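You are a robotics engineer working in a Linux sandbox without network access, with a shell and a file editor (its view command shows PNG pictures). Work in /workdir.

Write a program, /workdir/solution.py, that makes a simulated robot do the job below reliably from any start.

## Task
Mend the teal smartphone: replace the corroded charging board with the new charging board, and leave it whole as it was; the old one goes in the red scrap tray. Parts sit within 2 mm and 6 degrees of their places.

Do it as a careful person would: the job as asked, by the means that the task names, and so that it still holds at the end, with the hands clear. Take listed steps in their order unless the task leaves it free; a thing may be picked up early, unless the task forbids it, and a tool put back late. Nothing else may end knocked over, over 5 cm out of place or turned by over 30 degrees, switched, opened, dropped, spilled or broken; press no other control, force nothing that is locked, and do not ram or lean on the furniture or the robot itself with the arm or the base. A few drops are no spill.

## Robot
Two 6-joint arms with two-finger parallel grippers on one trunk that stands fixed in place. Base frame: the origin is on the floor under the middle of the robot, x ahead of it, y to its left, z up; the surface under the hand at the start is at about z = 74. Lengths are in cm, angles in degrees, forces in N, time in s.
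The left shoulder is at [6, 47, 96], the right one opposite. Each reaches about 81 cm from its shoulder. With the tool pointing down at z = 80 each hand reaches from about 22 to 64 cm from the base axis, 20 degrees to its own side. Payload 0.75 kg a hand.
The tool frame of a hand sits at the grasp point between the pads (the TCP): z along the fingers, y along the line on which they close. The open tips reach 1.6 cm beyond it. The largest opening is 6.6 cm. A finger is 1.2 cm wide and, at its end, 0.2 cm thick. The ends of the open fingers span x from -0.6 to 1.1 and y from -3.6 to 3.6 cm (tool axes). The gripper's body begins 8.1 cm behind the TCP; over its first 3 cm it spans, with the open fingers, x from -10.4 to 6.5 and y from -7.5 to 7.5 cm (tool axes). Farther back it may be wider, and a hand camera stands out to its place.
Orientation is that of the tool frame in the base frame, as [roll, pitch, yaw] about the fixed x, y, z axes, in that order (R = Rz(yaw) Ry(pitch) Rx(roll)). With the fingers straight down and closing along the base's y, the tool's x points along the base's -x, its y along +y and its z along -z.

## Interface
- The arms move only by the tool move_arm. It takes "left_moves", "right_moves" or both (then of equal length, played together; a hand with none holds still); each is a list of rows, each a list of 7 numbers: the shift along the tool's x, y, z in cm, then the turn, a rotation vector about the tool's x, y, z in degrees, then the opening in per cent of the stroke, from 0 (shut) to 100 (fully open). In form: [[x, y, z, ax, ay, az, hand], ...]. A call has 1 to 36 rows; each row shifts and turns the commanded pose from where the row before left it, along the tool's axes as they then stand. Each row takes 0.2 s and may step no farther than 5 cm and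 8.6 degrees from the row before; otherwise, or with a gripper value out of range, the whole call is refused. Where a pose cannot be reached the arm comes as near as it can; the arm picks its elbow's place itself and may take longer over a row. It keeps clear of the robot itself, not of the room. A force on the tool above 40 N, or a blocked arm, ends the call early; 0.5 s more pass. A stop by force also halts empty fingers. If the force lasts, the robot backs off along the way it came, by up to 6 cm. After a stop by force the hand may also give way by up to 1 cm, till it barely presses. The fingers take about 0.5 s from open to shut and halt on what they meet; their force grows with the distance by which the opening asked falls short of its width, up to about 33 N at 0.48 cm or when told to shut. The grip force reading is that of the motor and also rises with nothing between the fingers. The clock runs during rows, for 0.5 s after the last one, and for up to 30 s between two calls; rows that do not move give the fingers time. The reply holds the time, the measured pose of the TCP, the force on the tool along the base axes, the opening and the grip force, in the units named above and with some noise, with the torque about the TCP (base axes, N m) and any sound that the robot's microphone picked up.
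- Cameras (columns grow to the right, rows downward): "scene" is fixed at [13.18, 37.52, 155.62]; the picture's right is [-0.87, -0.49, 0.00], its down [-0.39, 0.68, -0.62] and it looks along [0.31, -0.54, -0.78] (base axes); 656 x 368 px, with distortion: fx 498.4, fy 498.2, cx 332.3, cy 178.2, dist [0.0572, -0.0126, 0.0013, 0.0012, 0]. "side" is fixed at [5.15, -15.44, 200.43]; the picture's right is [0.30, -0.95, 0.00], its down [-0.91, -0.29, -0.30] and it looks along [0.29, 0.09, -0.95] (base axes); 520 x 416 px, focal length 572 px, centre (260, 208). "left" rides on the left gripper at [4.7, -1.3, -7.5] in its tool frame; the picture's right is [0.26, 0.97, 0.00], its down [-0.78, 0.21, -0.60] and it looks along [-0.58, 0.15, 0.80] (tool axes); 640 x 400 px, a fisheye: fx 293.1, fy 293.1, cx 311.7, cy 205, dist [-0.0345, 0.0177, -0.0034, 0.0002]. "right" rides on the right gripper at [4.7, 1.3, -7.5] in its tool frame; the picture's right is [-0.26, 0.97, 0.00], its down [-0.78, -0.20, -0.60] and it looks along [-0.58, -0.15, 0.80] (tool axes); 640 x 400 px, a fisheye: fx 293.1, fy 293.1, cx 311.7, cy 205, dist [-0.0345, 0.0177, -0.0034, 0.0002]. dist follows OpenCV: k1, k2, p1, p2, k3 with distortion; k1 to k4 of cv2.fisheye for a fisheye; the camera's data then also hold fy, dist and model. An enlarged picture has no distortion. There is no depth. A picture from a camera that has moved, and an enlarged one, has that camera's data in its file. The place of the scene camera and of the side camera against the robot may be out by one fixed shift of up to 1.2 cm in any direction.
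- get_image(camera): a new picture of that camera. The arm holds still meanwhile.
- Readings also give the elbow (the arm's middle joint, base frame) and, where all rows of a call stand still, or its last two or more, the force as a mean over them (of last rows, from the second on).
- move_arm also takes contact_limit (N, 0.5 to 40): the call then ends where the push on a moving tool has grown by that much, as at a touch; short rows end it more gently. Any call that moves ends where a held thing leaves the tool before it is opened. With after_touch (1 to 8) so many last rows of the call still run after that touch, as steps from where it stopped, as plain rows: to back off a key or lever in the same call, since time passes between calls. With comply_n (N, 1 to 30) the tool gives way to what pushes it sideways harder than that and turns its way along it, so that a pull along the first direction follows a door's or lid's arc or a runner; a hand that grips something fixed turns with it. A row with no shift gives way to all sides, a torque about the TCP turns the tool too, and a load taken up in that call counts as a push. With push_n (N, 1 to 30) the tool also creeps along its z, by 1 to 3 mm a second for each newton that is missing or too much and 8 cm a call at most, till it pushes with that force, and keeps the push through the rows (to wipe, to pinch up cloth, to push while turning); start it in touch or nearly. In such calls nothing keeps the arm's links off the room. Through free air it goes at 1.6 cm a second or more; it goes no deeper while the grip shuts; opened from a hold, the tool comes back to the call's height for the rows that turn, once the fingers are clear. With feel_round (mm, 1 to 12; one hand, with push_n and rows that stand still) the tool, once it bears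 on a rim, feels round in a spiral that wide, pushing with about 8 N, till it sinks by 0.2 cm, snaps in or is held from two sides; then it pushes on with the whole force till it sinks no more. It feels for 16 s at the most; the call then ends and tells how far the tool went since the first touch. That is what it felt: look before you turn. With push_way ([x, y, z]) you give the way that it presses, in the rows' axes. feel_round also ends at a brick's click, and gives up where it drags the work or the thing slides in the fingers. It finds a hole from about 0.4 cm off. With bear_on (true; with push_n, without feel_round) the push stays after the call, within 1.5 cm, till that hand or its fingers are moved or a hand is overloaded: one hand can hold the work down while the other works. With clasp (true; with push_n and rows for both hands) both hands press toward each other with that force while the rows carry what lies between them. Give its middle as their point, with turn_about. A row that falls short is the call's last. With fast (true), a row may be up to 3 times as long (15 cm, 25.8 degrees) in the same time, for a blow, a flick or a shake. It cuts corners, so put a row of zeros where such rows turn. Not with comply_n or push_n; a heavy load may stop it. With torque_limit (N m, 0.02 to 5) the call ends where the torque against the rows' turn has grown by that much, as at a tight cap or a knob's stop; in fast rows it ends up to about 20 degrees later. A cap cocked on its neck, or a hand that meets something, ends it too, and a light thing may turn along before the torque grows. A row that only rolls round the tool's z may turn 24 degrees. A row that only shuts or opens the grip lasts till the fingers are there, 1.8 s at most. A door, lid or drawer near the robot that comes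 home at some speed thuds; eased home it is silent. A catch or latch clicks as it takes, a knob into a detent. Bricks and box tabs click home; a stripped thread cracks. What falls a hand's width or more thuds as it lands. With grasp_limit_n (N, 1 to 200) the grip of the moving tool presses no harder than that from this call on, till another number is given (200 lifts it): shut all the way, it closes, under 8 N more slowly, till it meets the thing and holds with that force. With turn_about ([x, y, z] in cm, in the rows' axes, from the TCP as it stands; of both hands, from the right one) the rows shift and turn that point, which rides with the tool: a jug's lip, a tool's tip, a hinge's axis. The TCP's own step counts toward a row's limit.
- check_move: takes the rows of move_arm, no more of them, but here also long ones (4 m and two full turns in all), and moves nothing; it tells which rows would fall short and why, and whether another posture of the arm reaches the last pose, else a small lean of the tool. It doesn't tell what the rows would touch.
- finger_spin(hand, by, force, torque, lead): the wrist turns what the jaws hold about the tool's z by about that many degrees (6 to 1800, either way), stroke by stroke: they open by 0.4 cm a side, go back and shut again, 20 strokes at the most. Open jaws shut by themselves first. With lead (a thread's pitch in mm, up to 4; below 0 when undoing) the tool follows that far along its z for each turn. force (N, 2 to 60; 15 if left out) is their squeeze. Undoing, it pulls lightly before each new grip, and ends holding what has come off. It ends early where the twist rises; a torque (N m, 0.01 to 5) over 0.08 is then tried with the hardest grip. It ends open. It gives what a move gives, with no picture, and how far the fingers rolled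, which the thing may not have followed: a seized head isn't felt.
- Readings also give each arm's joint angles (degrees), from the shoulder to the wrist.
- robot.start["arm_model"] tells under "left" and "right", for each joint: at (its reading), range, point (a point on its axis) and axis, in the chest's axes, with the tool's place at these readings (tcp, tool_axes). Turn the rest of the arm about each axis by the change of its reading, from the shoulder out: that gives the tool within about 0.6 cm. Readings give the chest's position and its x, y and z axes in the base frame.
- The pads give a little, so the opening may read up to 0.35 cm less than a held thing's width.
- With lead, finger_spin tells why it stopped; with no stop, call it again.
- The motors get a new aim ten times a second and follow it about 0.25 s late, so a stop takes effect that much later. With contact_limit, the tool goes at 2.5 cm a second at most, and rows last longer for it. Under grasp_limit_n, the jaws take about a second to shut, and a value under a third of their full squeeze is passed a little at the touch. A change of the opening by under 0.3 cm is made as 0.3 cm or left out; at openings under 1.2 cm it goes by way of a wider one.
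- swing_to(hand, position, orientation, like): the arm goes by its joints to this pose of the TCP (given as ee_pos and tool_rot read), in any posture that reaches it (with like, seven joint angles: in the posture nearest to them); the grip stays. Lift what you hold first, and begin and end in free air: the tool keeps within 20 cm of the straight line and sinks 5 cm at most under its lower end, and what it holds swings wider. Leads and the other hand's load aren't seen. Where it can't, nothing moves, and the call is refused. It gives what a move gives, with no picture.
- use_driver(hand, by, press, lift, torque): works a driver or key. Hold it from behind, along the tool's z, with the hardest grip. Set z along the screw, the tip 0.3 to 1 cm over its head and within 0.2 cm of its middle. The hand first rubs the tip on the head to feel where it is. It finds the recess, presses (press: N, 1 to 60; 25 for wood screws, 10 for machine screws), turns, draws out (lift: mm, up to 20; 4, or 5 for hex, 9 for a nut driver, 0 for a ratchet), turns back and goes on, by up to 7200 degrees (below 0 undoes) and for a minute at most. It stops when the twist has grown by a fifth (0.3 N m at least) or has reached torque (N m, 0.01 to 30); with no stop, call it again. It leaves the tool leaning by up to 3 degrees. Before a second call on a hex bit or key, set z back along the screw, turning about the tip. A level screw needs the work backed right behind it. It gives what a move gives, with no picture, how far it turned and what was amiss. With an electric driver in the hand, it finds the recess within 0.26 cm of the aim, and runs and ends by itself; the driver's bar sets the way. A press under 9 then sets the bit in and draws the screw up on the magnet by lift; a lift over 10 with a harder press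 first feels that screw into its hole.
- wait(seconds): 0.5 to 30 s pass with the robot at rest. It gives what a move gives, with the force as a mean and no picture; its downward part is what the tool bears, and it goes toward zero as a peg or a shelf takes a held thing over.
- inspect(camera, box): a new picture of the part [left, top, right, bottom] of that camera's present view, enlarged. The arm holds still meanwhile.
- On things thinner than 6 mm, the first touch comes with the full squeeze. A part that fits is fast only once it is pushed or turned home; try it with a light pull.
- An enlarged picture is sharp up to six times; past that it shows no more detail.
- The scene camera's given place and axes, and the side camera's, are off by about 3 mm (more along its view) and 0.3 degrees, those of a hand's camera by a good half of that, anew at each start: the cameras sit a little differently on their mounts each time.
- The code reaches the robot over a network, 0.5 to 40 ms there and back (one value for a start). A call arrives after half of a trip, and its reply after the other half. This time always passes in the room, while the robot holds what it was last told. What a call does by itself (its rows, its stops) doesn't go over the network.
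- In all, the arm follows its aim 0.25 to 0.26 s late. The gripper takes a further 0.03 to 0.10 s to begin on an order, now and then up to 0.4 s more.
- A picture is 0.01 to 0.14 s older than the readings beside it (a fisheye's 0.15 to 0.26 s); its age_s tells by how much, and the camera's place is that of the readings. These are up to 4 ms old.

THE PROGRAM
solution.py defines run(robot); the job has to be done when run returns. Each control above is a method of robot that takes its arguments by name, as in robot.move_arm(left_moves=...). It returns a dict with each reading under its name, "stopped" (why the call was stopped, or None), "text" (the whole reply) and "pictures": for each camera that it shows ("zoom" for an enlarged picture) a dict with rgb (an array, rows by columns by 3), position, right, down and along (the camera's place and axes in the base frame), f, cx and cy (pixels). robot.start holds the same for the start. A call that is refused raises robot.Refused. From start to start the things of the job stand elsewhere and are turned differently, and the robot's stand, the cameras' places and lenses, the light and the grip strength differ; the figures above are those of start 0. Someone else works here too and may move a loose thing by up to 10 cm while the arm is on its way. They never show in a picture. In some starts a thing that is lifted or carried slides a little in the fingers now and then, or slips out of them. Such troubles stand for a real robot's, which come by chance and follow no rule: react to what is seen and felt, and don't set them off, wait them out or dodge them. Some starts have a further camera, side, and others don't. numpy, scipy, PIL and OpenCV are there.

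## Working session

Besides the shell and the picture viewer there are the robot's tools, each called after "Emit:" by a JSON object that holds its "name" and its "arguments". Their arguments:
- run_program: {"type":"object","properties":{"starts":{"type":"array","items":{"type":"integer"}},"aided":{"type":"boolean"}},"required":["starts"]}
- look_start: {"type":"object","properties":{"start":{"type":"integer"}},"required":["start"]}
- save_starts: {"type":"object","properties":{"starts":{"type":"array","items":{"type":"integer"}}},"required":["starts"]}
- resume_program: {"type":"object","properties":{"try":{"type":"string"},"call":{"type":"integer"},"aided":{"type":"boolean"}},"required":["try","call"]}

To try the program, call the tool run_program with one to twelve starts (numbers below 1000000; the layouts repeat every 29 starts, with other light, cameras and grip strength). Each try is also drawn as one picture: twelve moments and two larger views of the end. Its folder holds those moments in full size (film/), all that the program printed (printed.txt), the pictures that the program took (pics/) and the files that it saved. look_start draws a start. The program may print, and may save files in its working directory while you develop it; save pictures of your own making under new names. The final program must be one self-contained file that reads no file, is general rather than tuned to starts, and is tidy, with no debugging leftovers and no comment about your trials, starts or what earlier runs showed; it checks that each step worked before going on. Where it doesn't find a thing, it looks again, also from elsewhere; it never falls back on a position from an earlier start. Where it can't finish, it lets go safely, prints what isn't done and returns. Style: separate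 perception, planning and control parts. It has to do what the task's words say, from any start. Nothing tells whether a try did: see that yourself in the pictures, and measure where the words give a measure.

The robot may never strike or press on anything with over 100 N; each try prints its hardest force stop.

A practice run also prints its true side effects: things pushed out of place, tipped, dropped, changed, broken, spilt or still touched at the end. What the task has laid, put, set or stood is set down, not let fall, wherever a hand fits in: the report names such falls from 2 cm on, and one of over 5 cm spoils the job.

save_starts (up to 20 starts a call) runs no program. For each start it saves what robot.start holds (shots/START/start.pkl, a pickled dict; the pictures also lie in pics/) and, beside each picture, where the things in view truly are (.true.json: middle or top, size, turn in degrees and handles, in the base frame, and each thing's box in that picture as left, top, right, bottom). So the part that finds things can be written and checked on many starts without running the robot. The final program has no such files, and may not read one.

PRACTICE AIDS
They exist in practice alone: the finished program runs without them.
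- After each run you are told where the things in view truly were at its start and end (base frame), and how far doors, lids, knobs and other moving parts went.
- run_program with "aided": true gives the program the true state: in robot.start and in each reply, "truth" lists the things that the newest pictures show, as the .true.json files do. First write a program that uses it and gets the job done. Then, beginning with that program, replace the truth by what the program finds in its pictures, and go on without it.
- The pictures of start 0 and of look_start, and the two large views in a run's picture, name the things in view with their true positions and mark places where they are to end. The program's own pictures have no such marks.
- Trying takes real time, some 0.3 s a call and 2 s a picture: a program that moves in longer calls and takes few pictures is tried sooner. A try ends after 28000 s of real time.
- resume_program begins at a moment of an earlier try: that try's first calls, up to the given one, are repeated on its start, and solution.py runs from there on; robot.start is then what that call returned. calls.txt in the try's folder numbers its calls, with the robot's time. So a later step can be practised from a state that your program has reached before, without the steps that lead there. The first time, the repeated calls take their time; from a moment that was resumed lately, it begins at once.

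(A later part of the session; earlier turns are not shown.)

```bash
cd /workdir && cat src/a_base.py src/g_arm.py src/i_bench.py
```

```text
"""Mend the teal smartphone: swap its corroded charging board for the new one.

The file has four parts: shapes (what things look like), perception (where they are),
control (moving the soft arms) and planning (the steps of the repair and their checks).
Lengths are in cm and angles in degrees.  Poses are 4 x 4 matrices.
"""
import itertools

import cv2
import numpy as np
from scipy.ndimage import maximum_filter1d
from scipy.spatial import ConvexHull, Delaunay
from scipy.spatial.transform import Rotation


class Trouble(Exception):
    """A step could not be done."""


def turn(vector):
    return Rotation.from_rotvec(vector, degrees=True).as_matrix()


def turn_of(matrix):
    return Rotation.from_matrix(matrix).as_rotvec(degrees=True)


def pose(position=(0, 0, 0), rotation=None, yaw=0.0):
    result = np.eye(4)
    result[:3, :3] = turn([0, 0, yaw]) if rotation is None else rotation
    result[:3, 3] = position
    return result


def inverse(p):
    return pose(-p[:3, :3].T @ p[:3, 3], p[:3, :3].T)


def apply(p, points):
    return np.asarray(points, float) @ p[:3, :3].T + p[:3, 3]


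def nudge(step):
    """The pose for a small step: three shifts, then a rotation vector."""
    return pose(step[:3], turn(step[3:]))


def rigid(p):
    """The same pose, rid of the rounding errors that would grow from one correction to the next."""
    return nudge(step_of(p))


def step_of(p):
    return np.r_[p[:3, 3], turn_of(p[:3, :3])]


def yaw_of(p):
    return float(np.degrees(np.arctan2(p[1, 0], p[0, 0])))


def tilt_of(p):
    return float(np.degrees(np.arccos(np.clip(p[2, 2], -1, 1))))


def best_of(entries):
    """Of some (score, thing) pairs the one with the highest score."""
    return max(entries, key=lambda entry: entry[0], default=(0.0, None))


def wrap(angle, period=360.0):
    return (angle + period / 2) % period - period / 2


class Arm:
    """One soft arm.  Its joints stick within a band about their aim, so each aim is led by that band."""

    BAND, WIDENING = np.array([0.17, 1.19, 0.3, 0.08, 0.24, 0.12]), np.array([0, 0.012, -0.011, 0, 0, 0])
    SAG, SAGGING = np.array([0, -0.6, 0, 0, 0, 0]), np.array([0, -0.025, 0, 0, 0, 0])
    TOLERANCE = np.array([0.03, 0.03, 0.08, 0.8, 0.8, 0.5])
    RELUCTANCE = np.array([3.0, 2.0, 1.5, 0.4, 0.5, 0.3])

    def __init__(self, robot, side):
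        self.robot, self.side, self.chain = robot, side, Chain(robot.start, side)
        self.opening, self.offset, self.snaps = 100.0, np.zeros(6), 0
        self.note(robot.start)
        self.aim = self.tool.copy()

    def note(self, reply):
        """Take over the readings of a reply."""
        side = self.side
        rotation = Rotation.from_euler("xyz", reply[side + "_tool_rot"], degrees=True).as_matrix()
        self.tool = pose(reply[side + "_ee_pos"], rotation)
        self.joints = self.chain.solve(self.tool, np.array(reply[side + "_joint angles"])[Chain.LIVE])
        self.gap, self.force = reply[side + "_finger_gap"], np.array(reply[side + "_force"])
        self.stopped = reply.get("stopped")
        heard = " ".join(line for line in reply.get("text", "").split("\n") if line.startswith("heard"))
        self.snaps += heard.count("snap") + heard.count("click") - heard.count("pop")

    def send(self, aims, rest=0, **options):
        """Run through these joint aims, one row for each."""
        rows = []
        for joints in aims:
            target = self.chain.forward(joints)[0]
            step = step_of(inverse(self.aim) @ target)
            for left in range(int(max(np.linalg.norm(step[:3]) / 4.5, np.linalg.norm(step[3:]) / 8) + 1), 0, -1):
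                step = (step_of(inverse(self.aim) @ target) / left).round(2)
                self.aim = self.aim @ nudge(step)
                rows.append([*map(float, step), self.opening])
        rows += [[0.0] * 6 + [self.opening]] * rest
        for first in range(0, len(rows), 36):
            reply = self.robot.move_arm(**{self.side + "_moves": rows[first:first + 36]}, **options)
            self.note(reply)
            if self.stopped:
                self.aim = self.tool.copy()
                return
            if "out of reach" in reply["text"]:
                self.stopped = "the pose is out of its reach"
                self.aim = self.chain.forward(self.joints + self.lead(self.joints, np.sign(aims[-1] - self.joints)))[0]
                return

    def lead(self, joints, way):
        """How far the aims must lie beyond the joints to move them a given way; that grows with the arm's reach."""
        reach = np.linalg.norm((apply(self.chain.forward(joints)[0], self.chain.wrist) - self.chain.shoulder)[:2])
        return self.offset + self.SAG + self.SAGGING * (reach - 44) + (self.BAND + self.WIDENING * (reach - 44)) * way

    def follow(self, path, rest=0, learn=0.5, **options):
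        """Move through a list of joint positions."""
        ways = np.tanh(np.diff([self.joints, *path], axis=0) / 0.06)
        self.send([joints + self.lead(joints, way) for joints, way in zip(path, ways)], rest, **options)
        if not self.stopped:
            self.offset = np.clip(self.offset + learn * np.clip(path[-1] - self.joints, -0.8, 0.8), -1.5, 1.5)

    def line(self, goal, pace):
        """Joint positions along the straight way to a tool pose."""
        joints, end = self.joints, self.chain.posture(goal)
        count = int(max(np.linalg.norm(miss(goal, self.tool)[:3]) / pace, np.abs(end - joints)[3:].max() / 7.5) + 1)
        path = []
        for share in np.arange(1, count + 1) / count:
            between = self.chain.forward(self.joints + share * (end - self.joints))[0]
            between[:3, 3] = self.tool[:3, 3] + share * (goal[:3, 3] - self.tool[:3, 3])
            joints = self.chain.solve(between, joints)
            path.append(joints)
        return path

    def stand_aside(self):
        """Go to a pose high on the arm's own side, out of the way of the other arm and of the cameras."""
        self.opening = 100.0
        self.follow(self.line(pose(self.chain.shoulder * [1, 0.8, 1] + [30, 0, 0], attitude()), 4.0), rest=2)

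    def near(self, goal, point):
        """Joints close to the present ones that put a point of the tool where it is at the goal pose."""
        joints = self.joints.copy()
        for _ in range(3):
            tool, jacobian = self.chain.forward(joints)
            jacobian[:3] += np.radians(np.cross(jacobian[3:].T, tool[:3, :3] @ point)).T
            error = miss(goal @ pose(point), tool @ pose(point))
            joints += np.linalg.lstsq(np.r_[jacobian / self.TOLERANCE[:, None], np.diag(self.RELUCTANCE)],
                                      np.r_[error / self.TOLERANCE, self.RELUCTANCE * (self.joints - joints)],
                                      rcond=None)[0]
        return joints


# ----------------------------------------------------------------------------- what lies on the bench

class Thing:
    """A body with its pose in the holder's frame, or with the hand that holds it."""

    def __init__(self, name, body, place=None, two_sided=False):
        self.name, self.body, self.place, self.two_sided = name, body, place, two_sided
        self.hand, self.in_hand, self.seated, self.lost = None, None, place is not None, False

    @property
    def pose(self):
        return self.hand.tip @ self.in_hand if self.hand else self.place

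    @property
    def middle(self):
        return apply(self.pose, self.body.middle)

    @property
    def wide(self):
        """Whether its size in a picture tells how far away it is."""
        return self.body.high[1] - self.body.low[1] > 3

    def corners(self, margin=0.0):
        low, high = self.body.low - [margin, margin, 0], self.body.high + [margin, margin, 0]
        return np.stack(np.meshgrid(*zip(low, high)), -1).reshape(-1, 3)

    def base(self):
        return self.corners()[::2]

    def move(self, motion):
        if self.hand:
            self.in_hand = rigid(inverse(self.hand.tip) @ motion @ self.pose)
        else:
            self.place = rigid(motion @ self.place)


class Grip:
    """Where the finger tips take a part, with their heading and the part's width there."""

    def __init__(self, point, yaw, width):
        self.point, self.yaw, self.width, self.misses = np.array(point, float), yaw, width, 0

    def hold(self, lean):
        """The pose of the finger tips on the part."""
        slant = np.sin(np.radians(lean))
        return pose(self.point + turn([0, 0, self.yaw]) @ [0.4 * slant, 0, 0.5 * abs(slant)], attitude(self.yaw, lean))

    def cover(self, play):
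        """Points that the fingers cover when they are open by this much more than the width."""
        return apply(self.hold(0), [(x, sign * (self.width / 2 + y), 0) for x in (-0.6, 0, 0.6) for sign in (-1, 1)
                                    for y in np.linspace(0.1, play / 2 + 0.3, 4)])


class Part(Thing):
    """A part of the phone; its body is drawn where it sits in the phone.

    Only the first of its grips suits the phone, where the fingers may open by play; the others free it from a corner.
    Outside the phone the finger tips go down to the level of its sole, and then up again by step.
    It is let go hover above its seat, and then pushed home at the points listed in presses.
    """

    def __init__(self, name, body, height, grips, play, hover, presses=(), sole=None, step=0.0, squeeze=200, **options):
        super().__init__(name, body, **{"place": np.eye(4), **options})
        self.grips = [Grip((x, y, height), wrap(yaw + half), width) for half in (0, 180) for x, y, yaw, width in grips]
        self.grip, self.lean, self.play, self.hover, self.presses = self.grips[0], 0, play, hover, presses
        self.sole, self.step, self.squeeze = body.low[2] if sole is None else sole, step, squeeze

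    @property
    def hold(self):
        return self.grip.hold(self.lean)

    @property
    def over_holder(self):
        return bool((np.abs(self.middle[:2]) < HOLDER.high[:2] + 1).all())


class Bench:
    """The things of the job, and how pictures tell where they are."""

    def __init__(self):
        on_board = dict(height=0.5, grips=[(-5.2, -2.02, 0, 0.73), (-5.15, -2.02, 90, 1.27)], play=0.77, hover=0.3, sole=0.45)
        self.old = Part("corroded board", OLD_BOARD, **on_board)
        self.new = Part("new board", NEW_BOARD, **on_board, place=None)
        self.stack = [
            Part("link cable", CABLE, 0.5, [(2.65, -0.8, 0, 1.4), (-4.55, -0.8, 0, 1.4)],
                 0.8, 0.33, [(-1, -0.8, 0.38)], two_sided=True),
            Part("battery", BATTERY, 0.66, [(-0.9, 0, 0, 4.4), (-2.7, 0, 0, 4.4), (0.9, 0, 0, 4.4), (-0.9, 0, 90, 5.6)],
                 0.8, 0.3),
            Part("loudspeaker", SPEAKER, 0.78, [(-5, 1.55, 0, 1.5), (-5, 1.55, 90, 1.4)],
                 0.6, 0.2, step=0.3, two_sided=True),
            Part("connector guard", GUARD, 0.88, [(-5, -0.55, -90, 1.7), (-5, -0.55, 0, 2.0)],
                 0.6, 0.3, [(-5, -0.55, 1.2)], two_sided=True),
            Part("charging coil", COIL, 0.78, [(-0.8, 0, 0, 5.0), (-0.8, 0, 90, 4.0)],
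                 0.8, 0.5, squeeze=12, two_sided=True),
            Part("back cover", COVER, 0.75, [(-1.5, 0, 0, 5.8), (-4, 0, 0, 5.8), (3, 0, 0, 5.8)],
                 0.8, 0.4, [(0, 0, 1.38)])]
        self.holder, self.frame = Thing("holder", HOLDER, np.eye(4)), Thing("frame", FRAME, np.eye(4))
        self.tray, self.pad = Thing("scrap tray", TRAY, two_sided=True), Thing("pad", PAD)
        self.holder.seated = False
        self.things = [self.holder, self.frame, self.old, self.new, *self.stack, self.tray, self.pad]

    def phone(self):
        return [thing for thing in self.things if thing.seated]

    def known(self):
        return [thing for thing in self.things if thing.pose is not None and not thing.lost]

    def held_by(self, hand):
        return next((thing for thing in self.things if thing.hand is hand), None)

    def surroundings(self, hand, movers=()):
        """The other things as two lists of (body, pose): those whose outline is sure, and the rest."""
        rest = [thing for thing in self.known() if thing not in movers]
        loose = [thing for thing in rest if isinstance(thing, Part) and not thing.seated and (thing.hand or thing.over_holder)]
        return ([(thing.body, thing.pose) for thing in rest if thing not in loose],
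                [(thing.body, thing.pose) for thing in loose] + (hand.fingers() if hand else []))

    def match(self, hand, view, movers, pivot, spread, reach, twist):
        return fit(view, [(thing.body, thing.pose) for thing in movers], *self.surroundings(hand, movers),
                   pivot, spread, reach, twist)

    def anchor(self, hand, view, reach):
        """Correct the hand's pose by where a view shows the holder, and the phone's by its play in the holder."""
        pivot = pose([*np.clip(hand.tip[:2, 3], -5, 5), 0.3])

        def match(reach):
            return self.match(hand, view, [self.holder, *self.phone()], pivot,
                              [reach, reach, reach, 3, 3, 3], reach, 3 * min(reach, 2))

        result = match(reach)
        if result.support < 0.62:
            wider = match(2.5 * reach)
            result = wider if wider.support > result.support + 0.06 else result
        if result.support < (0.38 if reach < 1 else 0.45) or result.count < 70:
            return False
        hand.correct(result.motion)
        view.pose = hand.camera
        result = self.match(hand, view, [self.holder], pivot, [0.05, 0.05, 0.05, 0.5, 0.5, 0.5], 0.15, 0)
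        if result.support > 0.6 and result.count > 150:
            hand.correct(result.motion)
            view.pose = hand.camera
        result = self.match(hand, view, self.phone(), self.frame.place, [0.05, 0.05, 0.001, 0.01, 0.01, 0.3], 0.15, 0)
        if result.support > 0.55 and result.count > 80:
            for thing in self.phone():
                thing.move(result.motion)
        return True

    def measure(self, hand, view, thing, reach, twist, rise, tilt, close_up=False):
        """Correct a thing's pose by a view.  It may be off by reach and twist, and up or down by rise and tilt."""
        pivot = thing.pose @ pose(thing.body.middle)

        def match(rise, tilt):
            return self.match(hand, view, [thing], pivot, [reach, reach, rise, tilt, tilt, max(twist, 1)], reach, twist)

        result = match(rise, tilt) if thing.wide else match(rise if close_up else 0.005, min(tilt, 0.3))
        if result.support < 0.7 and not thing.seated:
            looser = match(max(rise, 0.3), max(tilt, 3.0))
            result = looser if looser.support > result.support + 0.12 else result
        found = result.support > 0.5 and result.count >= 16
        if found:
            thing.move(result.motion)
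        return found

    def resembles(self, hand, view, thing):
        return likeness(view, thing.body, thing.pose, *self.surroundings(hand, [thing]))

    def ground(self, points, thing):
        """The height of whatever, other than this thing, lies at these points."""
        eye = np.array([0, 0, 2000.0])
        rays = points * [1, 1, 0] - eye
        rays /= np.linalg.norm(rays, axis=1, keepdims=True)
        scene = [(other.body, pose(-eye) @ other.pose) for other in self.known() if other is not thing and not other.hand]
        return np.maximum(eye[2] + cast(scene, rays)[0] * rays[:, 2], BENCH)

    def at_rest(self, thing, place):
        """The pose in which a thing comes to rest on the others if it is let down from a pose."""
        body = thing.body
        x, y = (np.linspace(body.low[k], body.high[k], 9) - body.middle[k] for k in (0, 1))
        grid = np.stack([*np.meshgrid(x, y), np.zeros((9, 9))], -1).reshape(-1, 3)
        centre = pose(apply(place, body.middle) * [1, 1, 0], yaw=yaw_of(place))
        slopes = np.array(list(itertools.product(np.linspace(-0.6, 0.6, 25), repeat=2)))
        levels = (self.ground(apply(centre, grid), thing) - slopes @ grid[:, :2].T).max(1)
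        best = (levels + 0.05 * np.abs(slopes).sum(1)).argmin()
        pitch, roll = np.degrees(np.arctan(slopes[best]))
        return centre @ pose([0, 0, levels[best]], turn([roll, -pitch, 0])) @ pose(-np.r_[body.middle[:2], body.low[2]])

    def guesses(self, view, thing, middle, radius):
        """Poses at which a view may show a thing lying on the bench or on something else."""
        body = thing.body
        places = [place for share in (1.0, 0.15)
                  for place in likely_places(view, body, BENCH - body.low[2], middle, radius, count=3, share=share)]
        if thing is self.tray:
            return places
        for support, level, colour in ((self.holder, 0.0, ORANGE), (self.holder, 0.7, DARK), (self.tray, -1.0, RED)):
            if support in self.known() and np.abs(support.middle[:2] - middle).max() < radius + 5:
                places += likely_places(view, body, level - body.low[2], support.middle, 9, count=3, ground=colour)
        for index, place in enumerate(places):
            for _ in range(2):
                centre = apply(place, body.middle)
                sight = centre - view.pose[:3, 3]
                place = pose(sight * (apply(self.at_rest(thing, place), body.middle) - centre)[2] / sight[2]) @ place
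            places[index] = self.at_rest(thing, place)
        if thing is self.new:
            places += likely_places(view, body, PEDESTAL, middle, radius)
        if thing.place is not None and thing.over_holder:
            places += [self.frame.place, self.at_rest(thing, thing.place)]
        return places

    def rate(self, hand, view, thing, place, slack=1.0):
        """How well a view shows a thing near a pose, and at what pose.  It may lie higher or tilted by the slack."""
        others, vague = self.surroundings(hand, [thing])
        reach = float(np.clip(0.15 * np.linalg.norm((thing.body.high - thing.body.low)[:2]), 0.5, 2))
        spread = [reach, reach, 0.3 * slack, 2 * slack, 2 * slack, 6]
        result = fit(view, [(thing.body, place)], others, vague, place @ pose(thing.body.middle), spread, reach, 6)
        heading = 0.0 if thing.place is None else yaw_of(thing.place)
        options = sorted([result.motion @ place, half_turned(thing.body, result.motion @ place)],
                         key=lambda option: abs(wrap(yaw_of(option) - heading)))
        return best_of((likeness(view, thing.body, option, others, vague) * min(1.0, result.support / 0.65), option)
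                       for option in (options[:1] if thing.two_sided else options))

    def identify(self, hand, view, thing, guesses):
        """The ratings and poses that come of some guesses, the best first."""
        rated = [self.rate(hand, view, thing, place, 0.7 if thing.wide else 0.1) for place in guesses]
        return sorted(rated, key=lambda entry: -entry[0])
```

```bash
cd /workdir && cat src/d_vision.py; cat tools/dev.py tools/sub.py tools/mk.sh tools/final.sh
```

```text
# ----------------------------------------------------------------------------- perception

class View:
    """A picture with its lens.  Points are given in the camera's own frame."""

    def __init__(self, picture):
        self.rgb = picture["rgb"]
        self.height, self.width = self.rgb.shape[:2]
        self.focal = np.array([picture["f"], picture.get("fy", picture["f"])], float)
        self.centre = np.array([picture["cx"], picture["cy"]], float) - 0.5
        self.model, self.dist = picture.get("model"), picture.get("dist")
        axes = np.c_[picture["right"], picture["down"], picture["along"]]
        self.pose = pose(picture["position"], Rotation.from_matrix(axes).as_matrix())
        self.smooth = cv2.GaussianBlur(self.rgb.astype(np.float32), (0, 0), 0.8)

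    def bend(self, flat):
        k, r2 = self.dist, (flat ** 2).sum(-1, keepdims=True)
        x, y = flat[..., :1], flat[..., 1:]
        skew = np.concatenate([2 * k[2] * x * y + k[3] * (r2 + 2 * x * x),
                               k[2] * (r2 + 2 * y * y) + 2 * k[3] * x * y], -1)
        return flat * (1 + r2 * (k[0] + r2 * (k[1] + r2 * k[4]))) + skew

    def stretch(self, angle):
        k, a2 = self.dist, angle ** 2
        return 1 + a2 * (k[0] + a2 * (k[1] + a2 * (k[2] + a2 * k[3])))

    def project(self, points):
        if self.model == "fisheye":
            radius = np.linalg.norm(points[..., :2], axis=-1, keepdims=True) + 1e-12
            angle = np.arctan2(radius, points[..., 2:])
            flat = points[..., :2] / radius * angle * self.stretch(angle)
        else:
            flat = points[..., :2] / np.maximum(points[..., 2:], 1e-3)
            if self.model:
                flat = self.bend(np.clip(flat, -1.5, 1.5))
        return flat * self.focal + self.centre

    def rays(self, pixels):
        flat = (pixels - self.centre) / self.focal
        if self.model == "fisheye":
            angle = radius = np.linalg.norm(flat, axis=-1, keepdims=True) + 1e-12
            for _ in range(5):
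                angle = radius / self.stretch(angle)
            return np.concatenate([flat / radius * np.sin(angle), np.cos(angle)], -1)
        ideal = flat
        for _ in range(5 if self.model else 0):
            ideal = ideal + flat - self.bend(ideal)
        rays = np.concatenate([ideal, np.ones_like(ideal[..., :1])], -1)
        return rays / np.linalg.norm(rays, axis=-1, keepdims=True)

    def holds(self, pixels, margin=3):
        inside = (pixels > margin).all(-1) & (pixels < [self.width - 1 - margin, self.height - 1 - margin]).all(-1)
        if self.model == "fisheye":
            inside &= np.linalg.norm((pixels - self.centre) / self.focal, axis=-1) < 1.0
        return inside

    def sample(self, pixels):
        grid = pixels.astype(np.float32).reshape(len(pixels), -1, 2)
        values = cv2.remap(self.smooth, grid[..., 0], grid[..., 1], cv2.INTER_LINEAR, borderMode=cv2.BORDER_REPLICATE)
        return values.reshape(*pixels.shape[:-1], 3)


def enlarge(robot, camera, lens, points, least):
    """A new, enlarged picture of a square that holds these points, given in the camera's frame, as far as it can."""
    pixels = np.clip(lens.project(points), 0, [lens.width, lens.height])
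    half = np.clip(np.ptp(pixels, axis=0).max() / 2 + 8, least / 2, lens.height / 2)
    middle = np.clip((pixels.min(0) + pixels.max(0)) / 2, half, [lens.width - half, lens.height - half])
    return View(robot.inspect(camera=camera, box=[int(v) for v in np.r_[middle - half, middle + half]])["pictures"]["zoom"])


def cast(scene, rays, ground=BENCH_GREY):
    """Depth, colour and index of the body that each camera ray meets first in a list of (body, pose)."""
    depth, colour, which = np.full(len(rays), np.inf), np.tile(np.array(ground, float), (len(rays), 1)), np.full(len(rays), -1)
    for index, (body, place) in enumerate(scene):
        back = inverse(place)
        d, c = body.cast(back[:3, 3], rays @ back[:3, :3].T)
        nearer = d < depth
        depth[nearer], colour[nearer], which[nearer] = d[nearer], c[nearer], index
    return depth, colour, which


def tone(colour):
    return np.log(colour + 18.0)


def unshaded(tones, share):
    """Tones with only a share of their brightness left, so that shadows and glare count for less than colour."""
    return tones - (1 - share) * tones.mean(-1, keepdims=True)


class Edges:
    """The visible edge points of some bodies in one view, with the edge strength across each of them."""

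    STRIDE = 0.5

    def __init__(self, view, scene, targets, frame, reach, limit=900, vague=()):
        self.view = view
        points = np.concatenate([apply(scene[i][1], scene[i][0].points) for i in targets])
        tangents = np.concatenate([scene[i][0].tangents @ scene[i][1][:3, :3].T for i in targets])
        pixels = view.project(points)
        keep = np.flatnonzero(view.holds(pixels, 5) & (points[:, 2] > 1))
        keep = keep[np.random.default_rng(0).permutation(len(keep))[:10 * limit]]
        keep = keep[in_sight(np.eye(4), scene, points[keep])][:2 * limit]
        points, tangents, pixels = points[keep], tangents[keep], pixels[keep]
        self.index = keep  # DEV
        along = view.project(points + 0.01 * tangents) - pixels
        normals = along[:, ::-1] * [1, -1] / (np.linalg.norm(along, axis=1, keepdims=True) + 1e-12)
        probes = pixels[None] + np.array([-1.3, 1.3, -5.0, 5.0])[:, None, None] * normals[None]
        _, colour, which = cast(scene, view.rays(probes.reshape(-1, 2)))
        colour, which = colour.reshape(4, -1, 3), which.reshape(4, -1)
        distance = np.linalg.norm(points, axis=1)
        contrast = tone(colour[1]) - tone(colour[0])
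        keep = np.flatnonzero(~np.isin(which, vague).any(0) & (np.linalg.norm(contrast, axis=1) > 0.55))[:limit]
        self.points = apply(inverse(frame), points[keep])
        self.index = self.index[keep]  # DEV
        self.pixels, self.normals = pixels[keep], normals[keep]
        self.scale = view.focal[0] / np.median(distance[keep]) if len(keep) else 1.0
        self.count = len(keep)
        self.span = int(np.ceil((reach * self.scale + 2) / self.STRIDE))
        if self.count:
            self.measure(contrast[keep])

    def measure(self, contrast):
        steps = np.arange(-self.span - 3, self.span + 4) * self.STRIDE
        sideways = self.normals[:, None, ::-1] * [1, -1]
        line = self.pixels[:, None] + steps[None, :, None] * self.normals[:, None]
        values = sum(self.view.sample(line + k * sideways) for k in (-1.5, 0, 1.5)) / 3
        size = np.linalg.norm(contrast, axis=1)[:, None]
        way = (contrast / size)[:, None]
        change = tone(values[:, 6:]) - tone(values[:, :-6])
        match = (change * way).sum(2)
        stray = np.linalg.norm(change - match[..., None] * way, axis=2)
        self.strength = np.tanh(np.maximum(match - 0.6 * stray, 0) / (0.45 * np.minimum(size, 1.6)))
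        self.slope = ((values[:, 5:-1] - values[:, 1:-5]) * np.sign(way)).sum(2)

    def shifts(self, frame):
        """How far each point has moved across its edge, in pixels, with the bodies at this pose."""
        return ((self.view.project(apply(frame, self.points)) - self.pixels) * self.normals).sum(1)

    def jacobian(self, frame):
        base = self.shifts(frame)
        return base, np.stack([(self.shifts(frame @ nudge(d * 1e-3)) - base) * 1e3 for d in np.eye(6)], 1)

    def nearest(self, shifts, window):
        """For each point the best edge near its present shift: its place in pixels, and its strength."""
        rows = np.arange(self.count)
        steps = np.arange(-self.span, self.span + 1) * self.STRIDE
        weighted = self.strength * np.exp(-0.5 * ((steps - shifts[:, None]) / window) ** 2)
        index = np.clip(weighted.argmax(1), 1, 2 * self.span - 1)
        strength = self.strength[rows, index]
        for _ in range(3):
            around = np.stack([self.slope[rows, index + k] for k in (0, -1, 1)])
            index = np.clip(index + np.array([0, -1, 1])[around.argmax(0)], 1, 2 * self.span - 1)
        a, b, c = (self.slope[rows, index + k] for k in (-1, 0, 1))
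        fine = np.clip(0.5 * (a - c) / np.minimum(a - 2 * b + c, -1e-6), -0.6, 0.6)
        return steps[index] + fine * self.STRIDE, strength


class Fit:
    """The motion that brings some bodies to where a view shows them, and the share of their edges found there."""

    def __init__(self, motion, support=0.0, count=0):
        self.motion, self.support, self.count = motion, support, count


def sweep(edges, frame, reach, twist, depth):
    """The best shift and turn in the frame's own plane, and shift along the line of sight, out of a grid."""
    cell = max(reach / 10, 1.0 / edges.scale)
    line = np.arange(-int(reach / cell), int(reach / cell) + 1) * cell
    grid = np.stack(np.meshgrid(line, line), -1).reshape(-1, 2)
    radius, distance = np.linalg.norm(edges.points[:, :2], axis=1).max(), np.linalg.norm(frame[:3, 3])
    turns = int(min(8, np.radians(twist) * radius / cell + 0.5))
    layers = int(min(2, depth / distance * radius / cell + 0.5))
    rows = np.arange(min(edges.count, 300))
    strength = maximum_filter1d(edges.strength[rows], max(1, int(cell * edges.scale / edges.STRIDE)), axis=1)
    moved = grid @ edges.jacobian(frame)[1][rows, :2].T
    best, best_score = frame, -1.0
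    for layer in np.arange(-layers, layers + 1) / max(layers, 1):
        for share in np.arange(-turns, turns + 1) / max(turns, 1):
            lifted = pose(frame[:3, 3] * layer * depth / distance) @ frame
            shifts = edges.shifts(lifted @ pose(yaw=share * twist))[rows] + moved
            index = np.clip((shifts / edges.STRIDE + edges.span + 0.5).astype(int), 0, 2 * edges.span)
            score = strength[rows, index].sum(1)
            score *= 1 - 0.08 * (grid ** 2).sum(1) / reach ** 2 - 0.04 * share ** 2 - 0.03 * layer ** 2
            if score.max() > best_score:
                best, best_score = lifted @ pose([*grid[score.argmax()], 0], yaw=share * twist), score.max()
    return best


def polish(edges, frame, prior, spread, windows):
    """Robust least squares on the edge distances, with the pose held to its prior by the given spread."""
    stiffness = np.diag(1.0 / np.asarray(spread, float) ** 2)
    for window in windows:
        shifts, jacobian = edges.jacobian(frame)
        places, strength = edges.nearest(shifts, window)
        misses = places - shifts
        weights = strength * np.exp(-0.5 * (misses / window) ** 2) * (strength > 0.2) / (4.0 * window) ** 2
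        normal = stiffness + jacobian.T @ (jacobian * weights[:, None])
        pull = jacobian.T @ (weights * misses) - stiffness @ step_of(inverse(prior) @ frame)
        frame = frame @ nudge(np.linalg.solve(normal, pull))
    return frame, float(np.mean((np.abs(misses) < max(1.5, 0.025 * edges.scale)) & (strength > 0.3)))


def fit(view, movers, others, vague, pivot, spread, reach=0.3, twist=0.0):
    """Match some bodies to a view.  All bodies come as (body, pose), in the frame in which the view has its pose.

    The others and the vague ones hide what lies behind them, and no edge next to a vague one is used.
    The spread (three shifts, three turns) says how far the movers may be off, along and about the pivot's axes.
    """
    camera = inverse(view.pose)
    prior = frame = camera @ pivot
    still = [(body, camera @ place) for body, place in [*others, *vague]]
    unsure = len(movers) + len(others) + np.arange(len(vague))
    depth, stages = min(spread[2], reach), []
    while reach > 0.22:
        stages.append((reach, twist, depth))
        reach, twist, depth = reach / 4, twist / 4, depth / 2
    for reach, twist, depth in [*stages, (0.12, 0, 0), (0.04, 0, 0)]:
        scene = [(body, frame @ inverse(pivot) @ place) for body, place in movers] + still
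        edges = Edges(view, scene, range(len(movers)), frame, 1.6 * reach + 0.05 * twist, vague=unsure)
        if edges.count < 8:
            return Fit(np.eye(4))
        if reach > 0.22:
            frame = sweep(edges, frame, reach, twist, depth)
        widest = max(1.5, (0.15 if reach > 0.22 else 0.3) * reach * edges.scale)
        frame, support = polish(edges, frame, prior, spread, np.geomspace(widest, max(1.0, widest / 3), 5))
    return Fit(rigid(view.pose @ frame @ inverse(pivot)), support, edges.count)


def from_above(view, height, middle, radius, cell):
    """The tones of a square on a level plane, as a view shows them, and where it shows them."""
    line = np.arange(-int(radius / cell), int(radius / cell) + 1) * cell
    grid = np.stack([*np.meshgrid(middle[0] + line, middle[1] + line), np.full((len(line),) * 2, height)], -1)
    points = apply(inverse(view.pose), grid)
    pixels = view.project(points)
    seen = view.holds(pixels) & (points[..., 2] > 0.4 * np.linalg.norm(points, axis=-1))
    return tone(view.sample(pixels)), seen


def likely_places(view, body, lift, middle, radius, count=4, yaws=None, ground=BENCH_GREY, share=1.0):
    """Level poses, the likeliest first, at which a body raised by lift looks like a patch of the view."""
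    size = body.high[:2] - body.low[:2]
    cell = max(0.1, np.sqrt(size.prod()) / 28)
    x, y = (np.arange(-n, n + 1) * cell for n in (size / 2 / cell + 3).astype(int))
    rays = np.stack([*np.meshgrid(x, y), np.full((len(y), len(x)), -500.0)], -1).reshape(-1, 3)
    rays /= np.linalg.norm(rays, axis=1, keepdims=True)
    colours = cast([(body, pose(-body.middle - [0, 0, 500]))], rays, ground)[1].reshape(len(y), len(x), 3)
    pattern = cv2.GaussianBlur(tone(colours).astype(np.float32), (0, 0), 0.8)
    pattern = unshaded(pattern - pattern.mean((0, 1)), share)
    tones, seen = from_above(view, 0.75 * body.high[2] + 0.25 * body.low[2] + lift, middle, 1.42 * radius + size.max() / 2, cell)
    if not seen.any():
        return []
    tones[~seen] = np.median(tones[seen], 0)
    tones = cv2.GaussianBlur(unshaded(tones, share), (0, 0), 0.6)
    centre, found = (len(tones) - 1) / 2, []
    step = 10 if size.max() < 6 else 6
    for yaw in np.arange(0, 360, step) if yaws is None else yaws:
        turned = cv2.warpAffine(tones, cv2.getRotationMatrix2D((centre, centre), float(yaw), 1), tones.shape[:2],
                                borderMode=cv2.BORDER_REPLICATE)
        spread = (cv2.blur(turned ** 2, (len(x), len(y))) - cv2.blur(turned, (len(x), len(y))) ** 2).sum(2)
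        match = sum(cv2.filter2D(turned[..., k], -1, pattern[..., k]) for k in range(3)) / (len(x) * len(y))
        score = 2 * match / (spread + pattern.var((0, 1)).sum())
        for row, column in np.argwhere((score == cv2.dilate(score, np.ones((9, 9)))) & (score > 0.2)):
            offset = turn([0, 0, yaw])[:2, :2] @ (np.array([column, row]) - centre) * cell
            if np.abs(offset).max() < radius:
                found.append((score[row, column], middle[:2] + offset, yaw))
    places = []
    for _, spot, yaw in sorted(found, key=lambda entry: -entry[0]):
        if len(places) < count and all(np.linalg.norm(spot - other) > 0.4 * size.min() or abs(wrap(yaw - turned)) > 50
                                       for other, turned in places):
            places.append((spot, yaw))
    return [pose([*spot, lift], yaw=yaw) @ pose([*-body.middle[:2], 0]) for spot, yaw in places]


def likeness(view, body, place, others=(), vague=()):
    """How well the colours on and round a body agree with a view, beyond what the other bodies explain; 1 at most."""
    margin = max(0.3, 0.2 * (body.high - body.low)[:2].min())
    x, y = (np.linspace(body.low[k] - margin, body.high[k] + margin, 70) for k in (0, 1))
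    camera = inverse(view.pose)
    grid = np.stack([*np.meshgrid(x, y), np.full((70, 70), body.high[2])], -1).reshape(-1, 3)
    pixels = view.project(apply(camera @ place, grid))
    scene, rays = [(b, camera @ p) for b, p in [(body, place), *others, *vague]], view.rays(pixels)
    _, colours, which = cast(scene, rays)
    seen = view.holds(pixels) & (which <= len(others))
    if (seen & (which == 0)).sum() < 400:
        return 0.0
    shown, drawn, bare = tone(view.sample(pixels))[seen], tone(colours[seen]), tone(cast(scene[1:], rays[seen])[1])

    def agreement(tones, share):
        a, b = unshaded(tones - tones.mean(0), share), unshaded(shown - shown.mean(0), share)
        return max(float(2 * (a * b).sum() / ((a ** 2).sum() + (b ** 2).sum())), 0.0)

    return max((agreement(drawn, share) - agreement(bare, share)) / (1 - 0.7 * agreement(bare, share)) for share in (0.5, 0.15))


def half_turned(body, place):
    return place @ pose(body.middle, yaw=180) @ pose(-body.middle)


def bare_bench(view, middle, radius, cell):
    """Which cells of a square about the holder this view shows as empty bench top."""
    tones, seen = from_above(view, BENCH, middle, radius, cell)
    tones = cv2.GaussianBlur(tones, (0, 0), 1.0)
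    steep = np.sqrt(sum((np.gradient(tones, cell, axis=k) ** 2).sum(2) for k in (0, 1)))
    colourless = np.ptp(tones - np.median(tones[seen], 0), axis=2) < 0.25 if seen.any() else seen
    count, labels = cv2.connectedComponents((seen & colourless & (steep < 0.12)).astype(np.uint8), connectivity=4)
    line = (np.arange(len(tones)) - len(tones) // 2) * cell
    outside = np.maximum(np.abs(line + middle[0])[None] - HOLDER.high[0], np.abs(line + middle[1])[:, None] - HOLDER.high[1])
    ring = (outside > 0) & (outside < 6) & (labels > 0)
    free = np.zeros(seen.shape, bool)
    if ring.sum() * cell ** 2 > 10:
        brightness = tones[ring].sum(1)
        usual = np.median(tones[ring][brightness >= np.median(brightness)], 0)
        for label in np.flatnonzero(np.bincount(labels.ravel())[1:] * cell ** 2 > 15) + 1:
            difference = np.median(tones[labels == label], 0) - usual
            if np.ptp(difference) < 0.08 and abs(difference.mean()) < 0.3:
                free |= labels == label
    return free


def marks_on_bench(view, scene, middle, radius, cell=0.1):
    """The points of a square of the bench top that a view shows past the scene, and which of them look unlike it."""
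    tones, seen = from_above(view, BENCH, middle, radius, cell)
    line = (np.arange(len(tones)) - len(tones) // 2) * cell
    points = np.stack([*np.meshgrid(middle[0] + line, middle[1] + line), np.full(seen.shape, BENCH)], -1)
    seen &= cv2.erode(in_sight(view.pose, scene, points.reshape(-1, 3)).reshape(seen.shape).astype(np.uint8),
                      np.ones((13, 13))) > 0
    if seen.sum() < 100:
        return np.zeros((0, 3)), np.zeros(0, bool)
    difference = tones[seen] - np.percentile(tones[seen], 60, axis=0)
    steep = np.hypot(*np.gradient(cv2.GaussianBlur(tones.mean(2), (0, 0), 1.0), cell))[seen]
    return points[seen], (np.ptp(difference, axis=1) > 0.2) | (steep > 1.7)


def in_sight(camera, scene, points):
    """Which points no body of the scene hides from a camera at this pose."""
    rays = points - camera[:3, 3]
    distance = np.linalg.norm(rays, axis=1)
    depth = cast([(body, pose(-camera[:3, 3]) @ place) for body, place in scene], rays / distance[:, None])[0]
    return depth > distance - 0.01


def meeting_point(sights):
    """The point nearest to some lines of sight, each given by a camera's position and a point seen from there."""
    ways = [(point - origin) / np.linalg.norm(point - origin) for origin, point in sights]
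    across = [np.eye(3) - np.outer(way, way) for way in ways]
    return np.linalg.solve(sum(across), sum(matrix @ point for matrix, (_, point) in zip(across, sights)))


def find_holder(pictures):
    """The holder's pose in the base frame, and the fixed cameras' views in the holder's frame."""
    body, found = PHONE_IN_HOLDER, []
    for name, picture in pictures.items():
        view, fixed, best = View(picture), name not in ("left", "right"), (0.0, None)
        slack = 0.5 if fixed else 3.0
        for place in likely_places(view, body, 75.4, np.array([42.0, 0.0]), 30, count=2):
            result = fit(view, [(body, place)], [], [], place, [1.5, 1.5, 0.6 * slack, slack, slack, 5], 2.0, 5)
            for option in (result.motion @ place, half_turned(body, result.motion @ place)):
                score = likeness(view, body, option) * result.support
                if score > best[0]:
                    best = score, option
        if best[0] > 0.15:
            found.append((best[0] + 0.5 * fixed, best[1], view if fixed else None))
    if not found:
        raise Trouble("the phone in its holder is not to be seen")
    holder = max(found, key=lambda entry: entry[0])[1]
    views = []
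    for _, place, view in found:
        if view and np.linalg.norm((place - holder)[:3, 3]) < 3:
            view.pose = inverse(pose(place[:3, 3], yaw=yaw_of(holder))) @ view.pose
            views.append(view)
    return pose(holder[:3, 3], yaw=yaw_of(holder)), views


import pickle,json,os,time,traceback
np.set_printoptions(precision=2,suppress=True,linewidth=220)
DEV={'n':0,'pic':0,'fits':[],'calls':[],'truth':{},'origin':None}
def P(*a):
    with open('out.txt','a') as f: print(*a,file=f)
def log(*a):
    out=[]
    for x in a:
        if isinstance(x,Hand):
            T=x.tip;x=f"| {x.side[0]} tip {T[:3,3]} F {x.arm.force.round(0)} gap {x.arm.gap} off {(x.arm.chain.solve(x.arm.aim,x.arm.joints)-x.arm.joints)[1:3].round(1)}"
        elif isinstance(x,np.ndarray) and x.shape==(4,4): x=f"{x[:3,3]} yaw {yaw_of(x):.1f}"
        elif isinstance(x,float): x=round(x,2)
        out.append(x)
    if out[0]=='   misfit':
        t=open('out.txt').read();open('out.txt','w').write(t[:-1]+' ~ '+str(out[1])+'\n');return
    P(DEV['n'],*out)
class Spy:
    def __init__(s,robot): s.r=robot; s.start=robot.start; s.Refused=robot.Refused
    def __getattr__(s,n):
        def f(**k):
            r=getattr(s.r,n)(**k); DEV['n']+=1; DEV['pic']+=len(r.get('pictures') or {})>0
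            DEV['calls'].append((n,k,{a:b for a,b in r.items() if a!='pictures'}))
            for t in r.get('truth',[]): DEV['truth'][t['name']]=(DEV['n'],t)
            x=[l for l in r['text'].split('\n') if l.startswith(('heard','stopped','felt'))]
            if x or r.get('stopped'): P(DEV['n'],'  !!',x,r.get('stopped'))
            return r
        return f
def _names(L):
    g={id(v):k for k,v in globals().items() if isinstance(v,Body)};g.update({id(FINGERS[k]):k for k in(-1,1)})
    return [(g.get(id(b),'?'),p.copy()) for b,p in L]
_fit=fit
def fit(view,movers,others,vague,pivot,spread,reach=0.3,twist=0.0):
    t=time.process_time();r=_fit(view,movers,others,vague,pivot,spread,reach,twist)
    m=_names(movers);d=step_of(inverse(pivot)@r.motion@pivot)
    DEV['fits'].append(dict(call=DEV['n'],pose=view.pose.copy(),movers=m,others=_names(others),vague=_names(vague),pivot=pivot.copy(),spread=spread,reach=reach,twist=twist,motion=r.motion,support=r.support,count=r.count))
    if reach<0.75 and twist!=6 and r.support<(0.5 if m[0][0] in('HOLDER','FRAME') else 0.62) and DEV['n']>4: P(DEV['n'],f'    fit#{len(DEV["fits"])-1}',m[0][0],f'r{reach:.1f} {r.support:.2f}/{r.count}',d[:3],d[3:].round(1),f'{time.process_time()-t:.1f}s')
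    return r
_follow=Arm.follow
def follow(self,path,rest=0,learn=0.5,**o):
    q,off=self.joints.copy(),self.offset.copy();_follow(self,path,rest,learn,**o)
    DEV.setdefault('moves',[]).append(dict(n=DEV['n'],side=self.side,q=q,path=np.array(path),got=self.joints.copy(),off=off,aim=self.chain.solve(self.aim,self.joints),rest=rest,learn=learn,F=self.force,z=self.tool[2,3],hr=np.linalg.norm((apply(self.tool,self.chain.wrist)-self.chain.shoulder)[:2])))
Arm.follow=follow
class Pk(pickle.Pickler):
    def persistent_id(s,o):
        if isinstance(o,Spy): return 'ROBOT'
        if isinstance(o,Body): return _names([(o,np.eye(4))])[0][0]
        if isinstance(o,type) and o.__name__ in('Repair','Bench','Hand','Arm','Chain','View','Thing','Part','Grip','FreeSpace'): return o.__name__
class Upk(pickle.Unpickler):
    def persistent_load(s,k): return s.robot if k=='ROBOT' else globals()[k]
SHORT={'white battery':'battery','square loudspeaker':'spk','charging coil':'coil','amber link cable':'cable','connector guard':'guard','corroded charging board':'old','teal back cover':'cover','new charging board':'new','smartphone frame':'frame','red scrap tray':'tray'}
SEEN={}
def truth():
    o=[]
    for n,(c,t) in DEV['truth'].items():
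        if n in SHORT and c>=DEV['n']-1:
            if DEV['origin'] is None and n=='smartphone frame': DEV['origin']=np.array([*t['centre'][:2],75.4])
            if DEV['origin'] is not None: 
                x=f"{SHORT[n]} {','.join('%g'%v for v in (np.array(t['centre'])-DEV['origin']).round(1)+0)} y{t['yaw']+90:.0f} t{t['tilt']} z{t['foot_top_z'][0]-75.4:.1f}"
                if SEEN.get(n)!=x: o.append(x)
                SEEN[n]=x
    if o: P('   T',' | '.join(o))
def run(robot):
    cfg=json.load(open('/workdir/dev.json'));robot=Spy(robot);first=0
    if cfg.get('resume') and robot.start['time_s']>1:
        u=Upk(open('/workdir/runs/'+cfg['resume'],'rb'));u.robot=robot;job,first,DEV['n'],DEV['origin']=u.load()
        fresh=Bench()
        for a,b in zip(job.bench.things,fresh.things):
            for k,v in b.__dict__.items():
                if k not in('place','hand','in_hand','seated','lost','lean') or k not in a.__dict__: a.__dict__[k]=v
        for k,v in Repair(robot).__dict__.items(): job.__dict__.setdefault(k,v)
        for h in job.hands:
            if not hasattr(h.arm,"snaps"): h.arm.snaps=0;h.arm.offset=h.arm.offset+[0,0.6,0,0,0,0]
    else: job=Repair(robot)
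    t0=time.time()
    try:
        for i,(name,step,args) in enumerate(job.steps()):
            if i<first: continue
            if i>=cfg.get('stop',99): break
            Pk(open(f's{i}.pkl','wb')).dump((job,i,DEV['n'],DEV['origin']))
            P('=====',i,name,'call',DEV['n'],f'real {time.time()-t0:.0f} cpu {time.process_time():.0f}')
            job.attempt(step,*args) if hasattr(job,'attempt') else step(*args)
            truth()
        Pk(open(f's{i}.pkl' if i>=cfg.get('stop',99) else 'end.pkl','wb')).dump((job,i,DEV['n'],DEV['origin']))
        P('END call',DEV['n'],f'real {time.time()-t0:.0f}')
        if hasattr(job,'finish') and 'stop' not in cfg: job.finish()
    except Exception as e:
        P('FAILED',traceback.format_exc()[-900:]);print('FAILED',repr(e));truth()
        if hasattr(job,'finish') and 'stop' not in cfg: job.finish()
    finally:
        pickle.dump(DEV,open('dev.pkl','wb'))
def sub(f,a,b):
    s=open('/workdir/src/'+f).read(); assert s.count(a)==1,(f,s.count(a),a); open('/workdir/src/'+f,'w').write(s.replace(a,b))
def between(f,a,b,new):
    s=open('/workdir/src/'+f).read(); i=s.index(a); j=s.index(b,i+1) if b else len(s); open('/workdir/src/'+f,'w').write(s[:i]+new+s[j:])
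#!/bin/bash
cat src/[a-y]_*.py tools/dev.py $1 > solution.py
#!/bin/bash
cd /workdir; cat src/[a-z]_*.py | grep -v "# DEV" > ${1:-solution.py}
```

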